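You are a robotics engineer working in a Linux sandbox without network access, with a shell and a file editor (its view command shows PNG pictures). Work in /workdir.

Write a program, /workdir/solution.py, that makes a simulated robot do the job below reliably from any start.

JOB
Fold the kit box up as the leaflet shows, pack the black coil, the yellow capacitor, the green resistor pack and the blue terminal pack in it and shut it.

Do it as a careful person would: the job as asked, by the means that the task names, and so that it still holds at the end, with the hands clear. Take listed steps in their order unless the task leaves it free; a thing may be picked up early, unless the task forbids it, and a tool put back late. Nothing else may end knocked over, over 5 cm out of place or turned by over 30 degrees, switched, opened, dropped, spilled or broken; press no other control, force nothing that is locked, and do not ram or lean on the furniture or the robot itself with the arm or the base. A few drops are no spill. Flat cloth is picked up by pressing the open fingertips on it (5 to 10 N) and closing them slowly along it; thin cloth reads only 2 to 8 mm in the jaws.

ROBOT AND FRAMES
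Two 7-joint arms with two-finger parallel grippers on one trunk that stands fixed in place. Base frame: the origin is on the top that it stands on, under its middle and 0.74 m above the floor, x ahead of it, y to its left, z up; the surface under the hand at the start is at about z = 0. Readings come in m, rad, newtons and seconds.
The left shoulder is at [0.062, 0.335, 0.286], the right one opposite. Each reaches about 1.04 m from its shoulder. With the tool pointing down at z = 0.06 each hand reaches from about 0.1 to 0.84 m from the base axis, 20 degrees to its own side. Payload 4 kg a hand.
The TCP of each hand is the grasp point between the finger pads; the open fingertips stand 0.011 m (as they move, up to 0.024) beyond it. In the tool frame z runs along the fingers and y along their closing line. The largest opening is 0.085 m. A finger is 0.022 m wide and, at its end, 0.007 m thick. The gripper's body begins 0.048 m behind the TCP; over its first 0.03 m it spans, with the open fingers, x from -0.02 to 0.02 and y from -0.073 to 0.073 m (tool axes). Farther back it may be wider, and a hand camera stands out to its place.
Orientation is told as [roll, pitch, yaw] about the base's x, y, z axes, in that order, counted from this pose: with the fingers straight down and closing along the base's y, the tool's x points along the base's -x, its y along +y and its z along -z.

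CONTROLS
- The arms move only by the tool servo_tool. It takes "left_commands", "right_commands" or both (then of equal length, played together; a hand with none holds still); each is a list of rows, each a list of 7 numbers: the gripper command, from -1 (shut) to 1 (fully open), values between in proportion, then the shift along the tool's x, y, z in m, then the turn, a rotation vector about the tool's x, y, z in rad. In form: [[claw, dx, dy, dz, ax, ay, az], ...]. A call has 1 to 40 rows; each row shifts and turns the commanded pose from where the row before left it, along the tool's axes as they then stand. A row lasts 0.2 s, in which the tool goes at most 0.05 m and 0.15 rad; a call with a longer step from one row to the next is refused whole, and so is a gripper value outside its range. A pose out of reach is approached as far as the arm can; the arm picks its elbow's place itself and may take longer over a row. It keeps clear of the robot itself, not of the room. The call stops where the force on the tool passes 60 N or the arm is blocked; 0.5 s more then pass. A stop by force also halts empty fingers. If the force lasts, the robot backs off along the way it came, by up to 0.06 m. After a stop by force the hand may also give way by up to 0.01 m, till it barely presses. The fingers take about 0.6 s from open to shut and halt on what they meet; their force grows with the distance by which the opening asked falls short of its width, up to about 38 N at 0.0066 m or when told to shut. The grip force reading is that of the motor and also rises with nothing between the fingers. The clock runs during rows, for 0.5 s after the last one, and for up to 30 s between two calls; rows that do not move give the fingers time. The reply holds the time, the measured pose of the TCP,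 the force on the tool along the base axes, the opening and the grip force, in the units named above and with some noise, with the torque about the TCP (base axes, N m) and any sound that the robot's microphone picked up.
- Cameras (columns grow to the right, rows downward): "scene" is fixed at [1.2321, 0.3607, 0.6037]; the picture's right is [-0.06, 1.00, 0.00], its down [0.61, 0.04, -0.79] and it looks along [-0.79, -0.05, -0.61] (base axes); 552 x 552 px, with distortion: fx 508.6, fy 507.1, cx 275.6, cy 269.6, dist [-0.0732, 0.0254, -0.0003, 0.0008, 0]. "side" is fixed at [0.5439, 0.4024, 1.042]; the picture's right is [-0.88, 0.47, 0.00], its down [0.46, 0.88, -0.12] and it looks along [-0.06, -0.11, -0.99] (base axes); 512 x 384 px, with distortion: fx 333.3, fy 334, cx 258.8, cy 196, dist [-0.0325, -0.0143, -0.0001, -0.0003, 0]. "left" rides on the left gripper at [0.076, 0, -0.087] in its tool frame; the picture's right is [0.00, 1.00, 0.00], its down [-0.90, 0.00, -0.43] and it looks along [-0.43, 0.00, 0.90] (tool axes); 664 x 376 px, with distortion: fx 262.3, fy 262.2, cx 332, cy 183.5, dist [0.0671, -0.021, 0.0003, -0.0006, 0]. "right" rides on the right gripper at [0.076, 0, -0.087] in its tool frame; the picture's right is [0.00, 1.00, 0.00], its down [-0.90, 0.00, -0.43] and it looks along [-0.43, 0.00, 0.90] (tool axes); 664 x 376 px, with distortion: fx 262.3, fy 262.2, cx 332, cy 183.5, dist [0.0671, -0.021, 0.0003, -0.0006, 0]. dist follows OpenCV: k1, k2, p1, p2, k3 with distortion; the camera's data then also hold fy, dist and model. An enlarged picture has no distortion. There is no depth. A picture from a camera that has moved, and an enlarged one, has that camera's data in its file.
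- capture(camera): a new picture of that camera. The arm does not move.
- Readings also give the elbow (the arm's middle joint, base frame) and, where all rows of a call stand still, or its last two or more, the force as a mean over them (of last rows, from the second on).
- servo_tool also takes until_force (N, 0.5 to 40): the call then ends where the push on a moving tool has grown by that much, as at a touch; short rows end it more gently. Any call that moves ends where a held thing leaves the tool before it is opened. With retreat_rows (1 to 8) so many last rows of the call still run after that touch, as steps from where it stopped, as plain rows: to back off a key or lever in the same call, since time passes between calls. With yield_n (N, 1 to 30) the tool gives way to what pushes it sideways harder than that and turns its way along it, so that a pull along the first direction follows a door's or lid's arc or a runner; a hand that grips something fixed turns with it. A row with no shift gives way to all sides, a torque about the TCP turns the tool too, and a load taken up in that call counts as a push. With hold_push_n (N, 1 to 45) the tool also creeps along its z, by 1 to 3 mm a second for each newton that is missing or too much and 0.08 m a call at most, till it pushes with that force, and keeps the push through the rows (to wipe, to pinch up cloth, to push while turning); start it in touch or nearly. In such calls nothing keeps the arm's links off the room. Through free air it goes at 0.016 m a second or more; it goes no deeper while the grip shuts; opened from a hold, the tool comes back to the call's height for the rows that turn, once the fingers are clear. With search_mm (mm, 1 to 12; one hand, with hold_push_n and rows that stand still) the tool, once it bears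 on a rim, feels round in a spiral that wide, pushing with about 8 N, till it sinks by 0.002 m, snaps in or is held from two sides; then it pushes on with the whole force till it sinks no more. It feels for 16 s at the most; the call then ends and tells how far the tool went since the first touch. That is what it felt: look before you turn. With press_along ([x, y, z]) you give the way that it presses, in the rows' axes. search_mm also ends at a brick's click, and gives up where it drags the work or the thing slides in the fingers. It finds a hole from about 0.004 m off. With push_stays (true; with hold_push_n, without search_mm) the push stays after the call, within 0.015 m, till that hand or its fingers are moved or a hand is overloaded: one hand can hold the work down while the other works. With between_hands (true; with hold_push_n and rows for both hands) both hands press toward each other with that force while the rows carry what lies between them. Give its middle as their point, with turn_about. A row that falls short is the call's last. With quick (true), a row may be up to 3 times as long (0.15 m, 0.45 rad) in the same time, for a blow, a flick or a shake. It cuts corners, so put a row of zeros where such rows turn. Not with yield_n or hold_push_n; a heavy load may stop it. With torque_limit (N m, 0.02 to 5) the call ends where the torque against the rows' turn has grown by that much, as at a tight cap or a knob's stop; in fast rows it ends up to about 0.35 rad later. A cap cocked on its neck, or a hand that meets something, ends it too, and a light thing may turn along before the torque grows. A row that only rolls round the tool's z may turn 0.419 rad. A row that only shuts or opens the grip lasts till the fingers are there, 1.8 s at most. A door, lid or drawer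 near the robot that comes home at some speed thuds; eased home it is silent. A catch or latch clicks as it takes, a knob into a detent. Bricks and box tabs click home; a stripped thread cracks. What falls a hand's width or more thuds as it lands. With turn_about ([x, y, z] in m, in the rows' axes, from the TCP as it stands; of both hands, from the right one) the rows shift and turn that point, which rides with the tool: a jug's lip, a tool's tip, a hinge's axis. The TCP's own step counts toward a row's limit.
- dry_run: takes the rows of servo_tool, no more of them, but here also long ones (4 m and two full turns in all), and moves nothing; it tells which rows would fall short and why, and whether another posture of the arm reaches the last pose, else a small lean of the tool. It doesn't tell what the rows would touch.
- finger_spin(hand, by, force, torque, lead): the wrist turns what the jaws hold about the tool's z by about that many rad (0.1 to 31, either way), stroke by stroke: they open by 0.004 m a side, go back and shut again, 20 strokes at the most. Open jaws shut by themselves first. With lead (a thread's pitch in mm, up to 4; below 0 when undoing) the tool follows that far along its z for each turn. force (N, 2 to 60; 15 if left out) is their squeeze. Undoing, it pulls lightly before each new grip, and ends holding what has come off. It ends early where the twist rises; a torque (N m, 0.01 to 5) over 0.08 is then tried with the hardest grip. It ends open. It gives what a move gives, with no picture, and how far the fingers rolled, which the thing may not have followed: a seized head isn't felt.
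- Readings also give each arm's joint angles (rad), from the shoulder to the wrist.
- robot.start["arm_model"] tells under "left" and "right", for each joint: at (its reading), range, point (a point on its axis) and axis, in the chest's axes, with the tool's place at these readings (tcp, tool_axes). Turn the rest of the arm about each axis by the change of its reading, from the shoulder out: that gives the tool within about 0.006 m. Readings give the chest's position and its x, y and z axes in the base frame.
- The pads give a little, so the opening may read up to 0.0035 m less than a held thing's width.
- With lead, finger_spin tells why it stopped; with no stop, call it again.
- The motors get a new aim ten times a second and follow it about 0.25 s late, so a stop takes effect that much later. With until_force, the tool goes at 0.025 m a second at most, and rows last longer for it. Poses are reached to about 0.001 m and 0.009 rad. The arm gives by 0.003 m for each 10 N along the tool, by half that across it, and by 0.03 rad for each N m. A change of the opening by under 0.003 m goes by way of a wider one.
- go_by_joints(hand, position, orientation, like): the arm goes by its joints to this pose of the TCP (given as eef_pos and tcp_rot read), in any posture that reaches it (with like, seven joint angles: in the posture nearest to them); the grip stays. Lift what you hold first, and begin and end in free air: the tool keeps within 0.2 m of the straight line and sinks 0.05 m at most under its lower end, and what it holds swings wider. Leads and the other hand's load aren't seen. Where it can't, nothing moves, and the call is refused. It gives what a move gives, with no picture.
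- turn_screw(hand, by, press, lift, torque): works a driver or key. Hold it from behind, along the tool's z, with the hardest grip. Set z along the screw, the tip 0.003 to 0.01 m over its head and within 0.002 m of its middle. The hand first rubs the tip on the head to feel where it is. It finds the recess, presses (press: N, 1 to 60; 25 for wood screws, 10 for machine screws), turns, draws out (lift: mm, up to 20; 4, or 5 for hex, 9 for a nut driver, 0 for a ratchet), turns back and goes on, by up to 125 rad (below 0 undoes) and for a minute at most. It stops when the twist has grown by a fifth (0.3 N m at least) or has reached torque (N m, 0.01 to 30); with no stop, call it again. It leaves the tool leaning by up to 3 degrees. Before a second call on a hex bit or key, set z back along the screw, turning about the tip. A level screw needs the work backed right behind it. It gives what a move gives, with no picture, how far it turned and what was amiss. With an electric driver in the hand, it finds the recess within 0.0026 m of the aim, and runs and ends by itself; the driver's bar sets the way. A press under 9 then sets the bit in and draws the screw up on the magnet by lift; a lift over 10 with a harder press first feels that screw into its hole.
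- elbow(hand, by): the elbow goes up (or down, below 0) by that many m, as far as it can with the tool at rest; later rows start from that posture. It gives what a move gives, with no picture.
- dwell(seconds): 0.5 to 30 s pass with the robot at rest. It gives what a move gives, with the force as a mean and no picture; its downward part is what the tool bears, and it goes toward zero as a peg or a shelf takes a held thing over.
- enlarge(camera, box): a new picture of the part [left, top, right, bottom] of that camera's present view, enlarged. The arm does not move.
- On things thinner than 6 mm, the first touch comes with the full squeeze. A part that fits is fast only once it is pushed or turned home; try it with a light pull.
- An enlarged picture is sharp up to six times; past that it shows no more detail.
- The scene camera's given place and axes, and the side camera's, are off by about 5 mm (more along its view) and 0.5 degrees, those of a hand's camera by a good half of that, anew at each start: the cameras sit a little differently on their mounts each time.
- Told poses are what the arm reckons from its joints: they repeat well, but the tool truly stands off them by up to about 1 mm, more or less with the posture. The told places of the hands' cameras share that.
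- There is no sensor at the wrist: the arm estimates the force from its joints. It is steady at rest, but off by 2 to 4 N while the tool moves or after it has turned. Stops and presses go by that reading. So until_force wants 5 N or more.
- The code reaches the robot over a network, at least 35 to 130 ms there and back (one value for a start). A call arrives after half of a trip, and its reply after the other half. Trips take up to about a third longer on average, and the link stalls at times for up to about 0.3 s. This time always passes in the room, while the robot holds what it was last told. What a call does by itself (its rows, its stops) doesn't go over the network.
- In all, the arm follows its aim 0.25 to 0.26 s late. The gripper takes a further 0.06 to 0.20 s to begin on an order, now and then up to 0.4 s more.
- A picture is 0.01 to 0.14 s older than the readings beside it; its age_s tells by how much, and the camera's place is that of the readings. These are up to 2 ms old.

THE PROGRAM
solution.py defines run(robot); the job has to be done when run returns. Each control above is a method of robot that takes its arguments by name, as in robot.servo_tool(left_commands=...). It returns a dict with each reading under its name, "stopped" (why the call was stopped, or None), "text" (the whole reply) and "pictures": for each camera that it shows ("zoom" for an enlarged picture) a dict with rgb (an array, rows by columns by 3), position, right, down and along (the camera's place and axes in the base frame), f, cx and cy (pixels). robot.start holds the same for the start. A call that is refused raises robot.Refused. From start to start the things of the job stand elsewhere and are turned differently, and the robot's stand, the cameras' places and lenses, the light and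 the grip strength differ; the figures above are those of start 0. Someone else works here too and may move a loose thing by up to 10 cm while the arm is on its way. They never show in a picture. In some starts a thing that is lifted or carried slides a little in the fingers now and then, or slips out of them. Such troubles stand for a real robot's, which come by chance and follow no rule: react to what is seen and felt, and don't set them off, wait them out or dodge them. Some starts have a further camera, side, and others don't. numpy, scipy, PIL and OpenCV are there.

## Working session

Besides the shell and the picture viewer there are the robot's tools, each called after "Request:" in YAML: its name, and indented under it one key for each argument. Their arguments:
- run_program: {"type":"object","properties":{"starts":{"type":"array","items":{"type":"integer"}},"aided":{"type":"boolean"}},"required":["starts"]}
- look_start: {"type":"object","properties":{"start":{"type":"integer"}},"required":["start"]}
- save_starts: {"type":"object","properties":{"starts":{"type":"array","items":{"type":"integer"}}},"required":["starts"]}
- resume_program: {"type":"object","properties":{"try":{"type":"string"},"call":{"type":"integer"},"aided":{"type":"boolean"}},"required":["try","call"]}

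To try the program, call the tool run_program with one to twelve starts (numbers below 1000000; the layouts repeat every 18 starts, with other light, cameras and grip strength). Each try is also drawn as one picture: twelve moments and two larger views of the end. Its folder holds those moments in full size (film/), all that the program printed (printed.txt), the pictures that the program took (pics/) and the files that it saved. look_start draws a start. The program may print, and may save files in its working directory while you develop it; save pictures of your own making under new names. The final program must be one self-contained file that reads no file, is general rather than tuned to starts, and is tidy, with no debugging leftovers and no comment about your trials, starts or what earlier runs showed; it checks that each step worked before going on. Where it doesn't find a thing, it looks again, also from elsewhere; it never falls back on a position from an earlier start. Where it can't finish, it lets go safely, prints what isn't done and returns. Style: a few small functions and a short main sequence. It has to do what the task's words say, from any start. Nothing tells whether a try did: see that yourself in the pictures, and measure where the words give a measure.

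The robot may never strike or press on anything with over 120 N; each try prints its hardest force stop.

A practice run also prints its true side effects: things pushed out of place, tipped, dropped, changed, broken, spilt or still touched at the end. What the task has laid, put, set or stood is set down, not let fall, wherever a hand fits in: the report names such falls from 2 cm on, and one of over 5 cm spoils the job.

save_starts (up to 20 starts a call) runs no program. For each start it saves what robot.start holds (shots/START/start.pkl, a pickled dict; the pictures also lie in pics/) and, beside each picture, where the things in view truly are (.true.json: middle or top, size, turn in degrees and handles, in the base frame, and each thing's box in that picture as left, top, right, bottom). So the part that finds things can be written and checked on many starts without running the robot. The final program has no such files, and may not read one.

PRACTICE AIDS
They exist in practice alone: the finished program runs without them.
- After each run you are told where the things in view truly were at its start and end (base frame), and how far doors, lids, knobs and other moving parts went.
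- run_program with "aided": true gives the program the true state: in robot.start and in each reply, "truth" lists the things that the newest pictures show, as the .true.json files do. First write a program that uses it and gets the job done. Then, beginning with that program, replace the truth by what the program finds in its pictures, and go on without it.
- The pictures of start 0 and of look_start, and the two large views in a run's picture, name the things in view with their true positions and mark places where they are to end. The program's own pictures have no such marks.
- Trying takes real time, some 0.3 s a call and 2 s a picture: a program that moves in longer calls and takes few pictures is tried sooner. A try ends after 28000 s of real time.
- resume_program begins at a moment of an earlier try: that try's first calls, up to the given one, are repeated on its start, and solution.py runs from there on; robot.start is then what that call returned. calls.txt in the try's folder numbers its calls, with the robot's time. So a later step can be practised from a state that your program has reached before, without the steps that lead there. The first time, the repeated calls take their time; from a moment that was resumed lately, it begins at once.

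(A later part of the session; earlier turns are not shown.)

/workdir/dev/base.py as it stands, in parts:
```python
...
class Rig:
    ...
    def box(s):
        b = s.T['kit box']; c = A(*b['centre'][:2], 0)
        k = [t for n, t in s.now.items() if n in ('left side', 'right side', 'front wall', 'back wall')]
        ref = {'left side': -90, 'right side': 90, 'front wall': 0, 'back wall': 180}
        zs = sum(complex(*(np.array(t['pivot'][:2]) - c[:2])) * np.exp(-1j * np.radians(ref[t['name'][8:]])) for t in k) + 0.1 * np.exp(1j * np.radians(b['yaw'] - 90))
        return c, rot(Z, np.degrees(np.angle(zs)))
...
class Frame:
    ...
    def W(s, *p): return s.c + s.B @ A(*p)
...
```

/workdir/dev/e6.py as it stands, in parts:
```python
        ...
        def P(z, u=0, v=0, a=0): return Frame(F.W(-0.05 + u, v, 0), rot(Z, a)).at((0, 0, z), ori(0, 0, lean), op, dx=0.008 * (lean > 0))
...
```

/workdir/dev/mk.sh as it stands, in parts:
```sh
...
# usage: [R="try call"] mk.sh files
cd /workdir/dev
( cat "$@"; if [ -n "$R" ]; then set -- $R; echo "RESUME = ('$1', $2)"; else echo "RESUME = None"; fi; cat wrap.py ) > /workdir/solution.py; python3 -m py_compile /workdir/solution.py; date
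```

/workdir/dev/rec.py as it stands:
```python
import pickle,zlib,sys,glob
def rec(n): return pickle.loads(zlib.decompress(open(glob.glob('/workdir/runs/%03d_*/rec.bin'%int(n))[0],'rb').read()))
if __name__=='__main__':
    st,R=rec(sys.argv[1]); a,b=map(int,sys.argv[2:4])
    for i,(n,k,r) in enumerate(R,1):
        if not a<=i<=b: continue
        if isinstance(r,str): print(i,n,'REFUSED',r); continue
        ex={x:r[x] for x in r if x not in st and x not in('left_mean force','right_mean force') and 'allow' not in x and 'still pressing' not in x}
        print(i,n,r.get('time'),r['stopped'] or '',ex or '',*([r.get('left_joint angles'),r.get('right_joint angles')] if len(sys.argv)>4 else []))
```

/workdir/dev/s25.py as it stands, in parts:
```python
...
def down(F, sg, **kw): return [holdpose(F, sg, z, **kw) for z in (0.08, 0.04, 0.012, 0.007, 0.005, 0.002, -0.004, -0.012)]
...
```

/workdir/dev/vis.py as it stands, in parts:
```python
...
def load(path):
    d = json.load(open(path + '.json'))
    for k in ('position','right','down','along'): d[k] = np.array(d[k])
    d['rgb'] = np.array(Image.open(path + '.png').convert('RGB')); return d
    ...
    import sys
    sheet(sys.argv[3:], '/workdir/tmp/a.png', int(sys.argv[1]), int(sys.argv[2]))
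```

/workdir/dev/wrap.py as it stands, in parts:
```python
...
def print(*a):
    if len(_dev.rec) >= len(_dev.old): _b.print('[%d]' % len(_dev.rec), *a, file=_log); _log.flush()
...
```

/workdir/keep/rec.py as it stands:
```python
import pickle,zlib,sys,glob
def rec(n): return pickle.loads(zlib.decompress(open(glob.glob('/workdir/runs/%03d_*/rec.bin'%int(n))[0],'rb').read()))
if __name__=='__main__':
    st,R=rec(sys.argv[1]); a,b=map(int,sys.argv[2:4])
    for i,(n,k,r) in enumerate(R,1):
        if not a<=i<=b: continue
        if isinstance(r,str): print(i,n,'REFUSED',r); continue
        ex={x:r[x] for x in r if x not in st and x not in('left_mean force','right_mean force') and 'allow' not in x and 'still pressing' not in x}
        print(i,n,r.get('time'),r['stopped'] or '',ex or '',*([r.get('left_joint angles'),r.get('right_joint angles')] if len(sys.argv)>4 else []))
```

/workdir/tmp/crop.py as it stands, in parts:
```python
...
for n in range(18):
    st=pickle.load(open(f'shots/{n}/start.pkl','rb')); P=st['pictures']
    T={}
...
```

```bash
cd /workdir; for s in 18 21 28; do cut -c1-170 runs/033_start$s/log.txt; done
```

```text
[1]   joints left [-0.058, 0.478, -0.023, 1.253, 0.012, 1.414, 0.208]
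[3] [-0.077, 0.091, 0.368, 1.894, -0.037, 1.161, -1.288] [1.426, 0.586, 0.963, 1.14, -0.473, 1.628, -1.977]
[8] down -> 0 -0 0.0 l z 14.6 err [ 0.7 -0.5  8.4] F [-2.2 -2.5 16.8] Fo [-2. -1.  4.] op 81.9 | 441,256,2 y79 t0 
[9] (0, -0.03, 0) -> 0 -18 0.0 l z 14.1 err [2.9 2.7 7.9] F [ 1.6  5.  12.3] Fo [-2. -2.  3.] op 82.3 | 438,238,2 y79 t0 
[10] (0, 0, 0) -> 2 -5 0.3 l z 14.4 err [ 2.2 -3.7  8.2] F [-0.6 -7.  11. ] Fo [-2. -2.  4.] op 81.9 | 442,251,2 y79 t0 
[11] (0.02, 0, 0) -> 13 1 0.9 l z 12.4 err [-2.2 -1.   6.2] F [-8.8 -3.3  9.3] Fo [-2. -2.  5.] op 83.3 | 454,255,2 y80 t0 RS=1
[12] (0, 0, 0) -> 3 2 1.0 l z 12.4 err [ 5.4 -0.9  6.2] F [ 4.5 -3.3  5.1] Fo [-2. -2.  4.] op 82.9 | 444,258,2 y80 t0 RS=1
[13] (0, 0, 8) -> 3 2 1.0 l z 11.4 err [ 1.5 -1.2  5.2] F [-0.8 -4.   5.8] Fo [-2. -2.  4.] op 82.9 | 444,258,2 y80 t0 RS=1
[14] (0, 0, -5) -> 3 2 1.0 l z 10.8 err [ 1.9 -0.3  4.6] F [ 2.  -1.8  5.5] Fo [-2. -2.  4.] op 83.3 | 444,258,2 y80 t0 RS=1
[15]    stopped: stopped in row 3 (left hand): the held thing left the tool; the commanded pose is now the measured one
[16] up -> 3 2 1.0 l z 72.9 err [ 0.2  0.4 -0.3] F [ 0.9 -1.3 -3.7] Fo [-1. -2.  4.] op 79.4 | 444,258,2 y80 t0 RS=1
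[17] down -> 0 0 0.0 l z 22.2 err [-0.4  0.  11.7] F [-5.3 -0.8 28.5] Fo [-2. -0.  4.] op 62.6 | 444,258,1 y80 t0 RS=1
[18] (0, -0.03, 0) -> 2 -17 -0.1 l z 21.5 err [ 4.2  5.  11. ] F [ 2.9  7.2 23.7] Fo [-2. -0.  4.] op 63.3 | 443,241,1 y80 t0 RS=1
[19] (0, 0, 0) -> 2 -8 -0.1 l z 21.4 err [ 2.  -5.5 10.9] F [ -2.6 -10.8  23.5] Fo [-2. -0.  4.] op 63.3 | 445,250,1 y80 t0 LS=1 RS=1
[20] (0.02, 0, 0) -> 12 -3 0.5 l z 20.7 err [-5.6 -2.2 10.2] F [-12.   -2.8  24. ] Fo [-3.  0.  4.] op 64.4 | 455,253,2 y81 t0 FW=1 LS=1 RS=1
[21] (0, 0, 0) -> 7 -0 0.8 l z 19.6 err [ 7.9 -2.3  9.1] F [ 7.5 -4.8 13. ] Fo [-2.  0.  4.] op 64.4 | 451,257,2 y81 t0 LS=1 RS=1
[22] (0, 0, 8) -> 6 -1 0.9 l z 18.2 err [ 4.5 -4.1  7.7] F [ 3.6 -8.5 14.6] Fo [-3.  0.  4.] op 64.8 | 450,257,2 y81 t0 LS=1 RS=1
[23] (0, 0, -5) -> 6 -1 0.8 l z 15.4 err [1.9 0.5 4.9] F [ 1.4 -1.7 10.2] Fo [-2. -0.  4.] op 65.5 | 450,257,2 y81 t0 LS=1 RS=1
[24]    stopped: stopped in row 3 (left hand): the held thing left the tool; the commanded pose is now the measured one
[25] up -> 6 -1 0.6 l z 79.6 err [-1.3  0.3 -0.9] F [-0.7 -2.6 -5.2] Fo [-3.  0.  3.] op 59.8 | 450,257,2 y81 t0 LS=1 RS=1
[1]   joints left [0.002, 0.447, 0.005, 1.302, 0.0, 1.396, 0.183]
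[3] [-0.016, 0.044, 0.368, 1.944, -0.017, 1.154, -1.353] [1.414, 0.49, 0.84, 1.239, -0.356, 1.557, -2.028]
[8] down -> 0 0 0.0 l z 14.3 err [ 0.5 -0.2  8.1] F [ 0.6 -3.5 14.4] Fo [ 1. -2.  0.] op 82.8 | 424,256,2 y94 t0 
[9] (0, -0.03, 0) -> 1 -16 -0.1 l z 14.1 err [1.3 3.5 7.9] F [ 3.7  2.6 14.8] Fo [ 1. -1.  1.] op 83.3 | 426,240,2 y94 t0 
[10] (0, 0, 0) -> 2 -4 -0.3 l z 13.7 err [ 3.4 -4.1  7.5] F [  6.1 -11.   12.5] Fo [ 1. -1.  0.] op 83.3 | 426,252,2 y94 t0 
[11] (0.02, 0, 0) -> 14 2 0.3 l z 13.2 err [-1.8 -1.5  7. ] F [-0.9 -5.5 12.8] Fo [ 0. -1.  1.] op 83.3 | 438,259,2 y95 t0 
[12] (0, 0, 0) -> 4 2 0.5 l z 12.8 err [ 5.1 -0.1  6.6] F [10.7 -4.4  8.2] Fo [ 1. -1.  1.] op 82.8 | 428,259,2 y95 t0 
[13] (0, 0, 8) -> 4 2 0.3 l z 11.6 err [ 2.2 -1.1  5.4] F [ 5.6 -6.3  9.3] Fo [ 1. -2.  1.] op 83.3 | 428,259,2 y95 t0 
[14] (0, 0, -5) -> 4 2 0.3 l z 10.6 err [ 2.1 -0.7  4.4] F [ 6.7 -5.4  6.6] Fo [ 1. -2.  1.] op 83.3 | 428,259,2 y95 t0 
[15]    stopped: stopped in row 3 (left hand): the held thing left the tool; the commanded pose is now the measured one
[16] up -> 3 2 0.5 l z 72.2 err [-0.1  0.4 -1. ] F [ 4.6 -4.3 -4.7] Fo [ 1. -2.  0.] op 79.9 | 427,259,2 y95 t0 
[17] down -> 0 0 0.0 l z 21.9 err [-1.3  0.8 11.4] F [-1.7 -3.5 30.5] Fo [ 1. -1.  0.] op 63.6 | 427,259,1 y95 t0 
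[18]    NOTE stops so far 1, the hardest at 60 N
[18]    stopped: stopped in row 3 (left hand): the force on the tool passed its limit at 60 N (the readings are from after the stop); the commanded pose is now the mea
[18] (0, -0.03, 0) -> 3 -13 -0.5 l z 25.0 err [0. 0. 0.] F [ 3.2 -6.1  3.7] Fo [ 1. -1.  1.] op 51.1 | 431,246,2 y94 t0 RS=1
[19]    NOTE stops so far 1, the hardest at 60 N
[19] (0, 0, 0) -> 3 -10 -0.5 l z 21.2 err [ 4.4 -6.5 10.7] F [  4.5 -16.5  31.5] Fo [ 2. -1.  1.] op 64.1 | 431,249,1 y94 t0 RS=1
[20]    NOTE stops so far 1, the hardest at 60 N
[20] (0.02, 0, 0) -> 11 -4 -0.0 l z 21.1 err [-6.  -3.5 10.6] F [ -8.  -10.7  33.4] Fo [ 2. -2.  1.] op 63.6 | 438,256,1 y95 t0 LS=1
[21]    NOTE stops so far 1, the hardest at 60 N
[21] (0, 0, 0) -> 11 -4 -0.0 l z 20.8 err [12.2 -3.2 10.3] F [ 15.  -10.2  25.7] Fo [ 2. -2.  1.] op 63.6 | 438,256,1 y95 t0 LS=1
[22]    NOTE stops so far 1, the hardest at 60 N
[22] (0, 0, 8) -> 10 -3 0.0 l z 20.1 err [ 7.4 -4.5  9.6] F [ 10.6 -13.2  25.6] Fo [ 2. -1.  2.] op 64.1 | 437,257,1 y95 t0 FW=1 LS=1
[23]    NOTE stops so far 1, the hardest at 60 N
[23] (0, 0, -5) -> 10 -3 0.0 l z 14.8 err [3.4 1.  4.3] F [ 7.7 -5.  13.9] Fo [ 2. -1.  1.] op 65.3 | 437,257,2 y95 t0 FW=1 LS=1
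[24]    NOTE stops so far 1, the hardest at 60 N
[24]    stopped: stopped in row 3 (left hand): the held thing left the tool; the commanded pose is now the measured one
[25]    NOTE stops so far 1, the hardest at 60 N
[25] up -> 8 -3 -0.1 l z 80.3 err [-1.   0.5 -0.2] F [ 3.5 -3.5 -3. ] Fo [ 2. -1.  0.] op 60.0 | 435,257,2 y95 t0 LS=1
[1]   joints left [0.195, 0.709, 0.012, 0.848, -0.009, 1.585, -0.007]
[3] [0.351, 0.208, 0.421, 1.763, -0.087, 1.19, -1.651] [0.958, 0.391, 0.508, 1.299, -0.185, 1.496, -1.866]
[8] down -> 0 -0 0.1 l z 14.4 err [ 0.7 -0.3  8.2] F [-3.3  1.9 20.6] Fo [-0.  2. -1.] op 82.3 | 361,112,2 y-72 t0 
[9] (0, -0.03, 0) -> -1 -13 -2.0 l z 14.4 err [ 5.  -4.7  8.2] F [ 3.7 -6.3 16.1] Fo [-0.  2. -0.] op 82.3 | 358,126,2 y-74 t0 
[10]    stopped: stopped in row 3 (left hand): the held thing left the tool; the commanded pose is now the measured one
[11] (0, 0, 0) -> -2 -1 -1.8 l z 13.6 err [0.6 2.5 7.4] F [-1.9  5.7 25.2] Fo [ 0.  2. -0.] op 83.5 | 362,115,2 y-74 t0 
[12] (0.02, 0, 0) -> 12 5 -1.4 l z 14.2 err [6.5 0.5 8. ] F [ 9.1  3.8 21. ] Fo [-0.  2.  0.] op 82.0 | 351,105,2 y-73 t0 
[13] (0, 0, 0) -> 3 6 -1.8 l z 12.4 err [-2.  -1.6  6.2] F [-7.1 -1.6 17.3] Fo [ 0.  2. -0.] op 82.8 | 359,107,2 y-74 t0 
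[14] (0, 0, 8) -> 3 6 -1.8 l z 10.5 err [ 1.9 -0.1  4.3] F [ 0.7  0.5 14.9] Fo [ 0.  2. -0.] op 83.3 | 359,107,2 y-74 t0 
[15] (0, 0, -5) -> 3 6 -1.8 l z 9.0 err [ 1.4 -0.1  2.8] F [-0.1  0.5 13.2] Fo [0. 2. 0.] op 83.3 | 359,107,2 y-74 t0 
[16]    stopped: stopped in row 3 (left hand): the held thing left the tool; the commanded pose is now the measured one
[17] up -> 3 6 -1.8 l z 71.5 err [-1.5 -0.  -1.7] F [0.1 0.6 2.6] Fo [1. 2. 0.] op 80.0 | 359,107,2 y-74 t0 
[18] down -> 0 0 0.0 l z 22.4 err [-1.7 -0.8 11.9] F [-6.9  2.  36.3] Fo [1. 2. 0.] op 62.8 | 359,107,1 y-74 t0 
[19] (0, -0.03, 0) -> -3 -13 -0.2 l z 21.6 err [ 4.8 -6.8 11.1] F [ 3.4 -8.1 27. ] Fo [1. 3. 1.] op 62.8 | 358,120,2 y-74 t0 
[20]    NOTE stops so far 1, the hardest at 60 N
[20]    stopped: stopped in row 2 (left hand): the force on the tool passed its limit at 60 N (the readings are from after the stop); the commanded pose is now the mea
[20] (0, 0, 0) -> -3 -7 -0.2 l z 23.3 err [0. 0. 0.] F [-1.2  0.8  3.7] Fo [1. 3. 0.] op 59.5 | 360,115,1 y-74 t0 FW=1 LS=1
[21]    NOTE stops so far 1, the hardest at 60 N
[21] (0.02, 0, 0) -> 5 -4 0.1 l z 22.1 err [ 8.6  0.9 11.6] F [10.   4.5 28.6] Fo [2. 2. 0.] op 62.4 | 353,109,1 y-74 t0 FW=1 LS=1
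[22]    NOTE stops so far 1, the hardest at 60 N
[22] (0, 0, 0) -> 0 -3 -0.2 l z 21.6 err [-4.1 -1.7 11.1] F [-10.6   0.6  33.2] Fo [ 1.  3. -0.] op 62.8 | 358,110,1 y-74 t0 FW=1 LFE=1 LS=1
[23]    NOTE stops so far 1, the hardest at 60 N
[23] (0, 0, 8) -> 0 -3 -0.0 l z 21.2 err [-1.2 -1.1 10.7] F [-6.3  1.9 29.6] Fo [ 1.  2. -0.] op 63.1 | 358,110,1 y-74 t0 FW=1 LFE=1 LS=1
[24]    NOTE stops so far 1, the hardest at 60 N
[24] (0, 0, -5) -> 0 -3 0.0 l z 20.1 err [ 2.3 -1.7  9.6] F [-2.2 -0.7 26. ] Fo [ 2.  2. -1.] op 63.6 | 358,110,2 y-74 t0 FW=1 LFE=1 LS=1
[25]    NOTE stops so far 1, the hardest at 60 N
[25]    stopped: stopped in row 3 (left hand): the held thing left the tool; the commanded pose is now the measured one
[26]    NOTE stops so far 1, the hardest at 60 N
[26] up -> 1 -4 -0.2 l z 79.6 err [-0.   0.4 -0.9] F [-0.4  0.4  2.2] Fo [ 1.  2. -0.] op 59.2 | 357,111,2 y-74 t0 FW=1 LFE=1 LS=1
```

```bash
mkdir -p /workdir/src && cd /workdir/src && cat > a_geometry.py <<'E'
"""Fold the kit box as its leaflet shows, pack the four parts in it and shut it.

Lengths are in metres and angles in degrees. The box frame lies under the middle of the base:
u points to the front wall, v to the left of u and z up.
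"""
import re

import cv2
import numpy as np
from scipy import fft, ndimage
from scipy.spatial.transform import Rotation

X, Y, Z = np.eye(3)
FINGERS_DOWN = np.diag([-1.0, 1, -1])
HAND = {1: 'left', -1: 'right'}
CELL, CELLS, CORNER = 0.005, 288, np.array([-0.3, -0.72])  # the grid of table maps

PARTS = {'black coil': (0.048, 0.048, 0.021), 'yellow capacitor': (0.046, 0.032, 0.021),
         'green resistor pack': (0.066, 0.036, 0.018), 'blue terminal pack': (0.062, 0.044, 0.021)}


class Unfinished(Exception):
    """The job cannot be carried on."""


# ---------------------------------------------------------------- geometry

def vec(*values):
    return np.array(values, float)


def cs(deg):
    return np.cos(np.radians(deg)), np.sin(np.radians(deg))


def heading(deg):
    return vec(*cs(deg), 0)


def wrap(deg, period=360):
    return (deg + period / 2) % period - period / 2


def rot(axis, deg):
    return cv2.Rodrigues(axis * np.radians(deg))[0]


def axes(x, z):
    return np.array([x, np.cross(z, x), z]).T


def upright(camera, toward=0, lean=0):
    """Tool axes with the fingers down, the camera on one heading and the wrist leaning to another."""
    return rot(heading(toward + 90), lean) @ rot(Z, camera + 180) @ FINGERS_DOWN


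def tip(opening):
    """How far the fingertips stand beyond the TCP."""
    return np.sqrt(0.0575 ** 2 - (opening / 2 - 0.0055) ** 2) - 0.0328


class Frame:
    def __init__(self, origin=np.zeros(3), turn=np.eye(3)):
        self.origin, self.turn = origin, turn

    def point(self, p):
        return self.origin + np.asarray(p) @ self.turn.T

    def local(self, p):
        return (p - self.origin) @ self.turn

    def hinged(self, pivot, axis, deg):
        turn = rot(axis, deg)
        return Frame(self.point(pivot - turn @ pivot), self.turn @ turn)

    def folded(self, **angles):
        """The frame that rides with the last of a chain of folded panels."""
        for name, deg in angles.items():
            self = self.hinged(*PANELS[name][1:3], deg)
        return self

    def tips(self, p, turn, opening=0.0, finger=np.zeros(3), edge=0.0):
        """The waypoint that puts the fingertips, or the one on the side given by finger, at p."""
        across = np.sign(turn[:, 1] @ finger) * opening / 2
        return self.point(p - turn @ vec(edge, across, tip(opening))), self.turn @ turn, opening


def lying(pose):
    return Frame(vec(pose[0], pose[1], 0), rot(Z, pose[2]))


def rim(corners, height):
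    """Points round the lower and the upper face of a prism."""
    ring = np.concatenate([np.linspace(a, b, int(np.linalg.norm(b - a) / 0.005) + 1, endpoint=False)
                           for a, b in zip(corners, np.roll(corners, -1, 0))])
    return np.array([np.c_[ring, np.full(len(ring), z)] for z in (0, height)])


def blank():
    """The panels of the blank, drawn in mm: name -> (parent, point on the crease, its axis, rim)."""
    across = {'base': (None, (-91.3, 86.4), (91.3, 86.4)),
              'front': ('base', (91.3, 88.2), (142.4, 88.2)),
              'top': ('front', (142.4, 85), (149.4, 85)),
              'inner': ('top', (149.4, 84), (198.5, 81)),
              'back': ('base', (-91.3, 88.2), (-142.4, 88.2)),
              'lid': ('back', (-142.4, 83), (-316, 83)),
              'flap': ('lid', (-316, 78), (-342, 77), (-353, 73), (-358, 64))}
    panels = {name: (parent, (half[0][0], 0), -np.sign(half[0][0]) * Y, half + [(u, -v) for u, v in half[::-1]])
              for name, (parent, *half) in across.items()}
    wing = vec((-310, 82.2), (-294, 125.5), (-198, 125.5), (-177, 120), (-160, 105), (-150, 82.2))
    for s, name in HAND.items():
        panels[name + '_wing'] = 'lid', (0, s * 82.2), s * X, wing * (1, s)
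        panels[name + '_side'] = 'base', (0, s * 86.4), s * X, vec((-88, 86.4), (88, 86.4), (88, 138), (-88, 138)) * (1, s)
        for e, end in ((1, '_front'), (-1, '_back')):
            ear = vec((88.2, 89.5), (146, 89.5), (146, 126), (127, 136), (88.2, 136)) * (e, s)
            panels[name + end + '_ear'] = name + '_side', (e * 88.2, 0), -e * Y, ear
    return {name: (parent, vec(*crease, 1.5) / 1000, axis, rim(vec(*corners) / 1000, 0.003))
            for name, (parent, crease, axis, corners) in panels.items()}


PANELS = blank()


def shape(thing, state):
    """The rims of the convex pieces of the box or of a part, in the base frame."""
    frames = {'base': lying(state[thing])}
    if thing in PARTS:
        length, width, height = PARTS[thing]
        corners = np.c_[cs(np.arange(0, 360, 10))] if length == width else vec((1, 1), (-1, 1), (-1, -1), (1, -1))
        return [frames['base'].point(rim(corners * (length / 2, width / 2), height))]
    for name, (parent, pivot, axis, _) in list(PANELS.items())[1:]:
        frames[name] = frames[parent].hinged(pivot, axis, state[name])
    return [frame.point(PANELS[name][3]) for name, frame in frames.items()]


E
cat > b_vision.py <<'E'
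# ---------------------------------------------------------------- vision

def project(pic, points, state):
    """Pixels of points, allowing for how the camera really sits on its mount."""
    d = (points - pic['position']) @ np.array([pic['right'], pic['down'], pic['along']]).T
    mount = state.get(pic.get('camera'), np.zeros(6))
    d = d @ cv2.Rodrigues(mount[3:])[0] + mount[:3]
    xy = d[..., :2] / np.maximum(d[..., 2:], 0.02)
    k1, k2 = pic.get('dist', (0, 0))[:2]
    r2 = np.minimum((xy ** 2).sum(-1, keepdims=True), 2.5)
    return xy * (1 + r2 * (k1 + r2 * k2)) * (pic['f'], pic.get('fy', pic['f'])) + (pic['cx'], pic['cy'])


def sample(image, pixels, outside=np.nan):
    return ndimage.map_coordinates(image, [pixels[..., 1], pixels[..., 0]], order=1, cval=outside)


def blur(image, sigma):
    return cv2.GaussianBlur(image.astype(np.float32), (0, 0), sigma)


def ramp(value, zero, one):
    return np.clip((value - zero) / (one - zero), 0, 1)


def table_colour(logs):
    """The table is the coldest large surface in a picture."""
    lit = logs[logs[..., 1] > np.log(60)]
    warm = lit[:, 0] - lit[:, 2]
    return np.median(lit[abs(warm - np.percentile(warm, 8)) < 0.05], axis=0)


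def colour(pic, thing):
    """How much each pixel looks like the thing, from colours taken relative to the table's."""
    if thing not in pic:
        r, g, b = cv2.split(pic['logs'])
        warm, red, green = r - b, r - g, g - b
        if thing == 'table':
            like = ramp(abs(blur(warm, 1.5)), 0.11, 0.07) * ramp(g, -1.3, -1.1) * ramp(g, 0.5, 0.4)
        elif thing == 'box':
            like = ramp(warm, 0.05, 0.5) * ramp(warm, 1.1, 0.85)
        else:
            like = {'black coil': ramp(red, 0.4, 0.55) * ramp(green, 0.2, 0.35),
                    'yellow capacitor': ramp(green - red, 0.35, 0.6) * ramp(red, -0.15, -0.05),
                    'green resistor pack': ramp(red, -0.05, -0.3) * ramp(green, 0.05, 0.2),
                    'blue terminal pack': ramp(warm, -0.3, -0.55) * ramp(green, -0.05, -0.2)}[thing]
            near = ndimage.distance_transform_edt(blur(like, 1) < 0.5) < 0.04 * pic['f'] / pic['position'][2]
            top = ramp(b, -0.1, -0.7) if thing == 'black coil' else ramp(b, 0.2, 0.45) * ramp(warm, 0.4, 0.3)
            like = np.maximum(like, 0.6 * near * top)
        pic[thing] = like.astype(np.float32)
    return pic[thing]


def silhouette(pic, rims):
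    mask = np.zeros(pic['size'], np.float32)
    for pixels in rims:
        cv2.fillConvexPoly(mask, cv2.convexHull((pixels.reshape(-1, 2) * 8).astype(np.int32)), 1, shift=3)
    return mask


def drawn(pic, thing, state):
    return [project(pic, points, state) for points in shape(thing, state)]


def overhead(pic, thing, state):
    """The picture redrawn on the grid of table maps, as a camera in the same place looking down."""
    ground = np.moveaxis(np.mgrid[:CELLS, :CELLS, :1][..., 0], 0, -1) * CELL + (*CORNER, 0)
    cy, cx = (pic['position'][:2] - CORNER) / CELL
    return {'position': pic['position'], 'right': Y, 'down': X, 'along': -Z, 'f': pic['position'][2] / CELL, 'cx': cx,
            'cy': cy, 'size': (CELLS, CELLS), thing: sample(colour(pic, thing), project(pic, ground, state), 0)}


def search(pics, thing, state, yaws):
    """The pose anywhere on the table at which the thing's silhouette matches the pictures best."""
    views = [overhead(pic, thing, state) for pic in pics]
    spectra = [fft.rfft2(view[thing] - blur(view[thing], 5)) for view in views]
    found = []
    for yaw in yaws:
        pose = vec(*state[thing][:2], yaw)
        masks = [silhouette(view, drawn(view, thing, {**state, thing: pose})) for view in views]
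        match = fft.irfft2(sum(s * fft.rfft2(mask).conj() for s, mask in zip(spectra, masks)))
        shift = vec(*np.unravel_index(match.argmax(), match.shape)) * CELL
        found.append((match.max(), *(pose[:2] + shift - CORNER) % (CELLS * CELL) + CORNER, yaw))
    return vec(*max(found)[1:])


def outline(pic, thing, state, reach):
    """For each rim point: its outward normal in the picture (in metres a pixel, zero if it is not on
    the outline) and the place along that normal at which the thing's colour ends (NaN if unseen)."""
    rims = drawn(pic, thing, state)
    at = np.concatenate(rims, 1)
    normal = np.concatenate([np.roll(r, 1, 1) - np.roll(r, -1, 1) for r in rims], 1)[..., ::-1] * (1, -1)
    normal /= np.linalg.norm(normal, axis=-1, keepdims=True) + 1e-9
    mask = silhouette(pic, rims)
    normal *= np.nan_to_num(np.trunc(1.1 * (sample(mask, at - 2 * normal) - sample(mask, at + 2 * normal))))[..., None]
    pixel = (np.concatenate(shape(thing, state), 1) - pic['position']) @ pic['along'] / pic['f']
    on = normal.any(-1) & (pixel * pic['f'] > 0.05)
    steps = np.linspace(-1, 1, 41)
    line = at[on, None] + normal[on, None] * (steps * reach / pixel[on, None])[..., None]
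    drop = np.nan_to_num(sum(np.sign(k) * sample(colour(pic, thing), line - k * normal[on, None]) for k in (-3, -1, 1, 3)))
    best = (drop * (1 - 0.3 * steps ** 2)).argmax(1)
    normal *= (on * pixel)[..., None]
    edge = np.full(on.shape, np.nan)
    edge[on] = np.where((drop.max(1) > 0.45) & (best % 40 > 0), (line[range(len(best)), best] * normal[on]).sum(-1), np.nan)
    return normal, edge


def fit(pics, thing, state, slack, reaches=(0.02, 0.012, 0.006, 0.005)):
    """Move the entries of the state named in slack till the thing's outline lies on its edges in the
    pictures. Returns the new state and the share of the outline that is borne out."""
    cuts = np.cumsum([np.size(s) for s in slack.values()])

    def moved(x):
        return {**state, **{k: state[k] + s * part.squeeze() for (k, s), part in zip(slack.items(), np.split(x, cuts))}}

    def misses(x):
        now = moved(x)
        points = np.concatenate(shape(thing, now), 1)
        return np.concatenate([((project(pic, points, now) * normal).sum(-1) - edge)[np.isfinite(edge)]
                               for pic, (normal, edge) in zip(pics, seen)])

    x, unit = np.zeros(cuts[-1]), np.eye(cuts[-1])
    for reach in reaches:
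        seen = [outline(pic, thing, moved(x), reach) for pic in pics]
        miss = left = misses(x)
        slope = np.array([misses(x + 0.01 * e) - miss for e in unit]) / 0.01
        for _ in range(8):
            weighted = slope / (1 + (4 * left / reach) ** 2) ** 2 / 0.003 ** 2
            step = -np.linalg.solve(weighted @ slope.T + unit, weighted @ miss + x)
            left = miss + step @ slope
        x = x + step
    return moved(x), (abs(left) < 0.002).sum() / (1 + sum(normal.any(-1).sum() for normal, _ in seen))


E
cat > /workdir/tmp/v1.py <<'E'
import sys,time; sys.path.insert(0,'/workdir/dev')
from rec import rec
import pickle,zlib,glob
from PIL import Image
exec(open('/workdir/src/a_geometry.py').read()+open('/workdir/src/b_vision.py').read())
np.set_printoptions(precision=1,suppress=True,linewidth=200)
def prep(pic,cam,W):
    logs=np.log(blur(pic['rgb'],0.8)+8)
    t=table_colour(logs); 
    W.setdefault(cam,t)
    return {**pic,'camera':cam,'size':logs.shape[:2],'logs':logs-W[cam],'t':t}
def draw(pic,things,state,k=1):
    im=cv2.resize(pic['rgb'],None,fx=k,fy=k,interpolation=cv2.INTER_CUBIC)
    for th in things:
        n,e=outline(pic,th,state,0.005); at=np.concatenate(drawn(pic,th,state),1)
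        for p,ok in zip(at[n.any(-1)],np.isfinite(e[n.any(-1)])): cv2.circle(im,tuple(int(v*16) for v in (p+0.5)*k-0.5),16,(0,0,255) if ok else (255,0,0),-1,cv2.LINE_AA,4)
    return im
def fresh(): return {**{k:0.0 for k in PANELS},**{k:vec(0.5,0.1,0) for k in ['box',*PARTS]},**{c:np.zeros(6) for c in ('left','right','scene')}}
def truebox(T):
    b=T['kit box']; c=np.array(b['centre'][:2])
    ref={'left side':(0,-.112),'right side':(0,.112),'front wall':(.117,0),'back wall':(-.117,0),'lid':(-.229,0),'lid flap':(-.337,0),'inner wall':(.175,0),'wall top':(.146,0)}
    zs=sum(complex(*(np.array(T['kit box '+n]['pivot'][:2])-c))*np.conj(complex(*p)) for n,p in ref.items() if 'kit box '+n in T)+0.005*np.exp(1j*np.radians(b['yaw']-90))
    return vec(*c,np.degrees(np.angle(zs)))
if __name__=='__main__':
  for d in sorted(glob.glob('/workdir/runs/033_*')):
    st,R=pickle.loads(zlib.decompress(open(d+'/rec.bin','rb').read())); W={}
    T={t['name']:t for r in [st]+[r for n,k,r in R[:7]] for t in r['truth']}
    pics=[prep(list(r['pictures'].values())[0],k['camera'],W) for n,k,r in R if n in('capture','enlarge')]
    print(d[-2:],[np.round(np.exp(p['t'])) for p in pics],pics[-1]['size'])
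    s=fresh(); t0=time.time(); tb=truebox(T); err=lambda p,t,per=360:np.r_[(p[:2]-t[:2])*1000,wrap(p[2]-t[2],per)]
    s['box']=search([prep(st['pictures']['scene'],'scene',W)],'box',s,range(-180,180,4)); print('  search',err(s['box'],tb),'%.1fs'%(time.time()-t0),end=' ')
    use=pics[:3]+pics[4:]
    s,q=fit(use,'box',s,{'box':vec(.02,.02,5),'left':np.repeat([.003,.005],3),'right':np.repeat([.003,.005],3),'scene':np.repeat([.006,.009],3)},(0.03,0.02,0.012,0.006,0.005,0.005)); print('fit',err(s['box'],tb),'%.2f'%q,'%.1fs'%(time.time()-t0),*[s[c]*1000 for c in ('left','right','scene')])
    for p in PARTS:
        for i in range(2): s[p]=search([pics[3]],p,s,range(0,180,15))
        t=vec(*T[p]['centre'][:2],T[p]['yaw']); e=err(s[p],t,180)
        s,q=fit([pics[3]],p,s,{p:vec(.02,.02,30)},(0.012,0.008,0.005)); print('  ',p[:5],e,err(s[p],t,180),'%.2f'%q,end='')
    print()
    if d[-2:]=='19': Image.fromarray(np.vstack([draw(p,['box',*PARTS],s,2) for p in pics[:2]])).save('/workdir/tmp/a.png')
E
cd /workdir && python3 tmp/v1.py
```

```text
18 [array([162., 162., 158.], dtype=float32), array([156., 156., 152.], dtype=float32), array([168., 173., 171.], dtype=float32), array([174., 179., 179.], dtype=float32), array([148., 152., 151.], dtype=float32)] (552, 552)
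  search [-6.  -1.  -1.4] 0.2s fit [-0.6  1.4  0. ] 0.76 0.5s [ 2.6 -1.5 -1.9 -0.4 -2.2 -2.5] [ 1.  -3.5 -2.9 -1.3 -0.2  4.5] [-1.5 -2.  -3.5 -1.8 -0.4 -2.7]
   black [ -9.   2. -28.] [ -9.   2. -28.] 0.00   yello [ 2.  4. 12.] [-1.   0.4  3.8] 0.72   green [-2.  3. -2.] [-1.5  1.5 -0.1] 0.98   blue  [-2. -1.  5.] [-2.6  0.6  0.3] 0.98
19 [array([149., 157., 163.], dtype=float32), array([166., 174., 181.], dtype=float32), array([137., 144., 149.], dtype=float32), array([129., 129., 132.], dtype=float32), array([124., 124., 127.], dtype=float32)] (552, 552)
  search [-9.   7.   1.4] 0.2s fit [ 0.1 -0.6 -0.3] 0.84 0.4s [-0.3  2.2  2.6  2.7  0.1  1.4] [ 0.5  0.9  5.4 -3.7 -1.2 -1.8] [ 2.   0.2 -2.9 -3.7 -4.5  3.5]
   black [ -1.  -1. -51.] [  0.8  -0.9 -50.8] 0.81   yello [ 1. -2. -9.] [1.  0.4 0.7] 0.67   green [-1.  1.  1.] [-0.7 -0.4  1.6] 0.92   blue  [ 2. -0. -5.] [-1.3 -0.9  0.5] 0.92
21 [array([137., 139., 139.], dtype=float32), array([134., 136., 136.], dtype=float32), array([126., 128., 128.], dtype=float32), array([142., 142., 141.], dtype=float32), array([130., 130., 129.], dtype=float32)] (552, 552)
  search [11.  14.  -0.3] 0.2s fit [0.5 1.2 0.1] 0.73 0.5s [-0.4  3.3 -1.  -0.4 -1.1 -1.6] [-2.5 -0.5 -2.9  1.6  6.9  2.5] [-2.5  3.2 -5.9  6.7 -0.8 -2.9]
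   black [-260. -226.  -89.] [-260. -226.  -89.] 0.00   yello [ 0. -6. -4.] [-1.7 -1.8 -2.3] 0.62   green [-1. -3.  3.] [-0.2 -0.6  0.3] 0.82   blue  [  2.   2. -13.] [-0.9  1.2  0.2] 0.85
27 [array([138., 157., 172.], dtype=float32), array([129., 147., 161.], dtype=float32), array([139., 155., 171.], dtype=float32), array([151., 152., 157.], dtype=float32), array([147., 149., 153.], dtype=float32)] (552, 552)
  search [-4.  8.  0.] 0.2s fit [ 1.2 -0.3 -0.1] 0.78 0.5s [ 0.7  1.2 -4.4 -9.1  3.5  0.5] [-3.3  1.9  7.3 -2.7  2.8  4.8] [ 0.6 -2.2  2.7  3.3 -6.8 -7.5]
   black [-3.  0.  9.] [1.2 0.4 9. ] 0.80   yello [-6. -3. -4.] [-2.1 -2.5 -4.2] 0.55   green [ 2.  0. -4.] [-0.2 -1.8 -0.5] 0.96   blue  [-2.  2. -2.] [-1.7 -1.7 -1.6] 0.91
28 [array([145., 147., 144.], dtype=float32), array([161., 163., 160.], dtype=float32), array([135., 135., 135.], dtype=float32), array([140., 152., 154.], dtype=float32), array([129., 139., 141.], dtype=float32)] (552, 552)
  search [ 9.   8.  -2.1] 0.1s fit [-1.1  0.3 -0.1] 0.81 0.4s [ 0.9  1.3 -2.8  3.2 -0.1 -3.8] [-0.9  1.3 -2.4 -0.3  1.1  6.5] [-4.4  5.8 -5.   3.1 -0.8 -1.3]
   black [-7. -3.  4.] [-3.9 -1.4  4. ] 0.13   yello [ 0.  3. -1.] [ 0.2  1.6 -0.1] 0.49   green [-2. -3.  1.] [-1.4 -1.5 -0.1] 0.95   blue  [3. 2. 0.] [-1.  -1.1  0. ] 0.91
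32 [array([161., 163., 168.], dtype=float32), array([142., 143., 148.], dtype=float32), array([161., 166., 166.], dtype=float32), array([127., 126., 128.], dtype=float32), array([130., 129., 131.], dtype=float32)] (552, 552)
  search [-10.   -2.    1.8] 0.2s fit [0.8 0.8 0.1] 0.83 0.4s [ 0.9 -0.6 -2.  -3.7  2.8 -0.4] [0. 0. 0. 0. 0. 0.] [ 6.6 -5.2 -5.6 -3.3  0.5 -3.1]
   black [ 0.  8. 10.] [ 1.9  2.9 10. ] 0.39   yello [ 3.  0. 25.] [ 1.9 -1.5 17.4] 0.41   green [ 3. -3.  8.] [ 1.7 -1.6  1.5] 0.94   blue  [31. -6. 69.] [29.9 -6.8 71.6] 0.26
35 [array([144., 142., 135.], dtype=float32), array([132., 131., 125.], dtype=float32), array([127., 128., 126.], dtype=float32), array([173., 172., 167.], dtype=float32), array([154., 153., 147.], dtype=float32)] (552, 552)
  search [10.   3.  -0.5] 0.2s fit [ 2.7 -0.4 -0.4] 0.81 0.5s [ 0.4 -3.   1.3 -3.5  4.3  0.7] [ 0.8  2.2 -3.6  5.9 -5.2 -0.3] [ 0.2 -1.9  2.7  5.2  2.6 -1.3]
   black [ -3.   3. -85.] [  1.2   1.2 -84.9] 0.66   yello [ 2. -4.  8.] [-1.1 -2.8 -0.3] 0.43   green [-1. -3.  4.] [-0.4 -1.2 -0.2] 0.91   blue  [ 0. -2. -9.] [-1.5 -2.7 -1.2] 0.74
```

View /workdir/tmp/a.png

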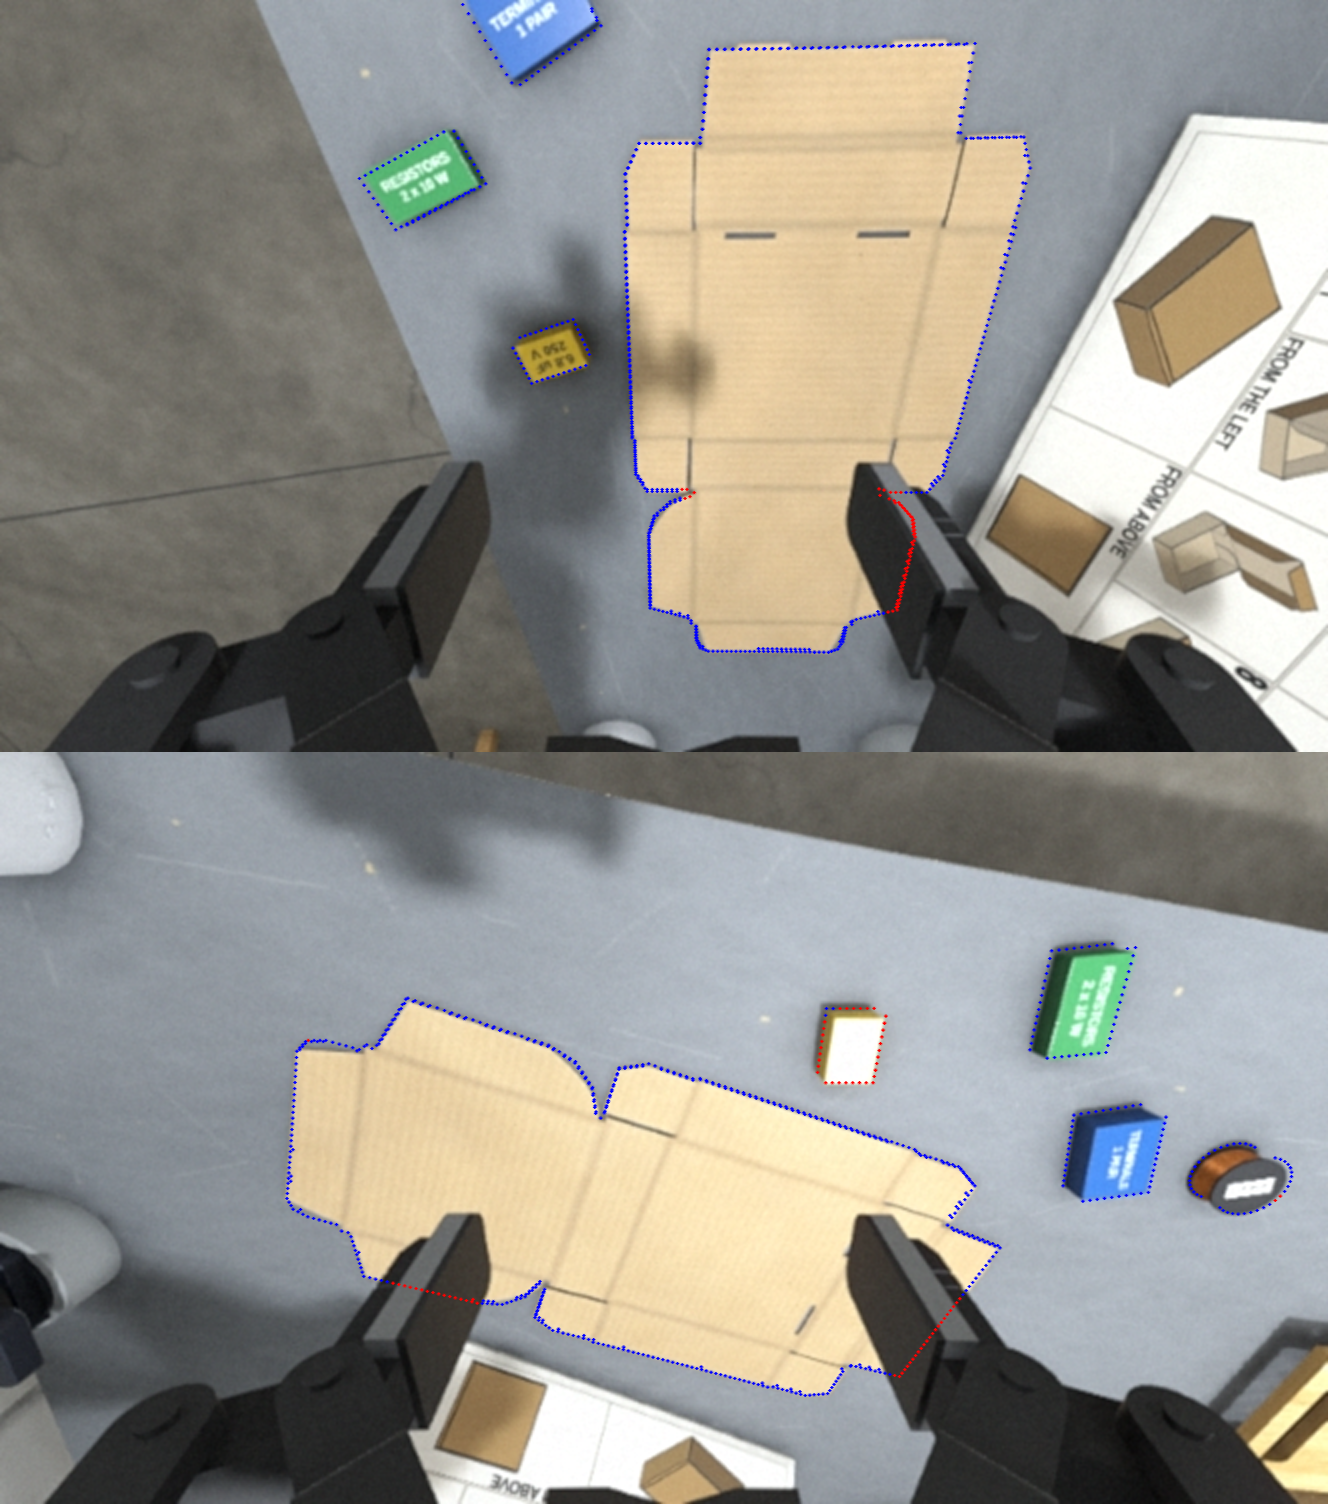

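Request:
save_starts:
  starts: [100,101,102,103,104,105,106,107,108,109,110,111,112,113,114,115,116,117,122,140]

```text
shots/100: start.pkl, pics/000_scene.true.json, pics/000_right.true.json, pics/000_left.true.json, pics/000_side.true.json
shots/101: start.pkl, pics/000_scene.true.json, pics/000_right.true.json, pics/000_left.true.json, pics/000_side.true.json
shots/102: start.pkl, pics/000_scene.true.json, pics/000_right.true.json, pics/000_left.true.json, pics/000_side.true.json
shots/103: start.pkl, pics/000_scene.true.json, pics/000_right.true.json, pics/000_left.true.json, pics/000_side.true.json
shots/104: start.pkl, pics/000_scene.true.json, pics/000_right.true.json, pics/000_left.true.json, pics/000_side.true.json
shots/105: start.pkl, pics/000_scene.true.json, pics/000_right.true.json, pics/000_left.true.json, pics/000_side.true.json
shots/106: start.pkl, pics/000_scene.true.json, pics/000_right.true.json, pics/000_left.true.json, pics/000_side.true.json
shots/107: start.pkl, pics/000_scene.true.json, pics/000_right.true.json, pics/000_left.true.json, pics/000_side.true.json
shots/108: start.pkl, pics/000_scene.true.json, pics/000_right.true.json, pics/000_left.true.json, pics/000_side.true.json
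shots/109: start.pkl, pics/000_scene.true.json, pics/000_right.true.json, pics/000_left.true.json, pics/000_side.true.json
shots/110: start.pkl, pics/000_scene.true.json, pics/000_right.true.json, pics/000_left.true.json, pics/000_side.true.json
shots/111: start.pkl, pics/000_scene.true.json, pics/000_right.true.json, pics/000_left.true.json, pics/000_side.true.json
shots/112: start.pkl, pics/000_scene.true.json, pics/000_right.true.json, pics/000_left.true.json, pics/000_side.true.json
shots/113: start.pkl, pics/000_scene.true.json, pics/000_right.true.json, pics/000_left.true.json, pics/000_side.true.json
shots/114: start.pkl, pics/000_scene.true.json, pics/000_right.true.json, pics/000_left.true.json, pics/000_side.true.json
shots/115: start.pkl, pics/000_scene.true.json, pics/000_right.true.json, pics/000_left.true.json, pics/000_side.true.json
shots/116: start.pkl, pics/000_scene.true.json, pics/000_right.true.json, pics/000_left.true.json, pics/000_side.true.json
shots/117: start.pkl, pics/000_scene.true.json, pics/000_right.true.json, pics/000_left.true.json, pics/000_side.true.json
shots/122: start.pkl, pics/000_scene.true.json, pics/000_right.true.json, pics/000_left.true.json, pics/000_side.true.json
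shots/140: start.pkl, pics/000_scene.true.json, pics/000_right.true.json, pics/000_left.true.json, pics/000_side.true.json
```

```bash
cd /workdir && cat > tmp/v2.py <<'E'
exec(open('/workdir/tmp/v1.py').read().split("if __name__")[0])
import json,os
def starts():
    for n in sorted(map(int,os.listdir('/workdir/shots'))):
        st=pickle.load(open(f'/workdir/shots/{n}/start.pkl','rb')); T={}
        for f in glob.glob(f'/workdir/shots/{n}/pics/*.true.json'):
            for t in json.load(open(f))['things']: T[t['name']]=t
        yield n,st,T
    for d in sorted(glob.glob('/workdir/runs/033_*')):
        st,R=pickle.loads(zlib.decompress(open(d+'/rec.bin','rb').read()))
        yield int(d[-2:]),st,{t['name']:t for r in [st]+[r for n,k,r in R[:7]] for t in r['truth']}
if __name__=='__main__':
  im=np.full((900,1500,3),255,np.uint8); P=lambda r,g:(int(450+r*300),int(620-g*300)); crops=[]
  for v in np.arange(-1.5,2.01,0.5): cv2.line(im,P(v,-2),P(v,3),(200,200,200) if v else (0,0,0)); cv2.line(im,P(-2,v),P(1.5,v),(200,200,200) if v else (0,0,0))
  for n,st,T in starts():
    pic=prep(st['pictures']['scene'],'scene',{}); s=fresh(); s['box']=truebox(T)
    for p in PARTS: s[p]=vec(*T[p]['centre'][:2],T[p]['yaw'])
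    for th in ['box',*PARTS]:
        m=silhouette(pic,drawn(pic,th,s))>0; L=pic['logs'][m]; C=pic['rgb'][m]
        for i in np.random.choice(len(L),150) if len(L) else []: cv2.circle(im,P(L[i,0]-L[i,1],L[i,1]-L[i,2]),1,tuple(map(int,C[i])),-1)
    x=project(pic,np.array(T['black coil']['centre']),s); crops.append(cv2.warpAffine(pic['rgb'],np.array([[1.6,0,45-1.6*x[0]],[0,1.6,45-1.6*x[1]]]),(90,90)))
  for i,c in enumerate(crops): im[i//6*90:i//6*90+90,950+i%6*90:1040+i%6*90]=c
  Image.fromarray(im).save('tmp/a.png')
E
python3 tmp/v2.py
```

```text
(no output)
```

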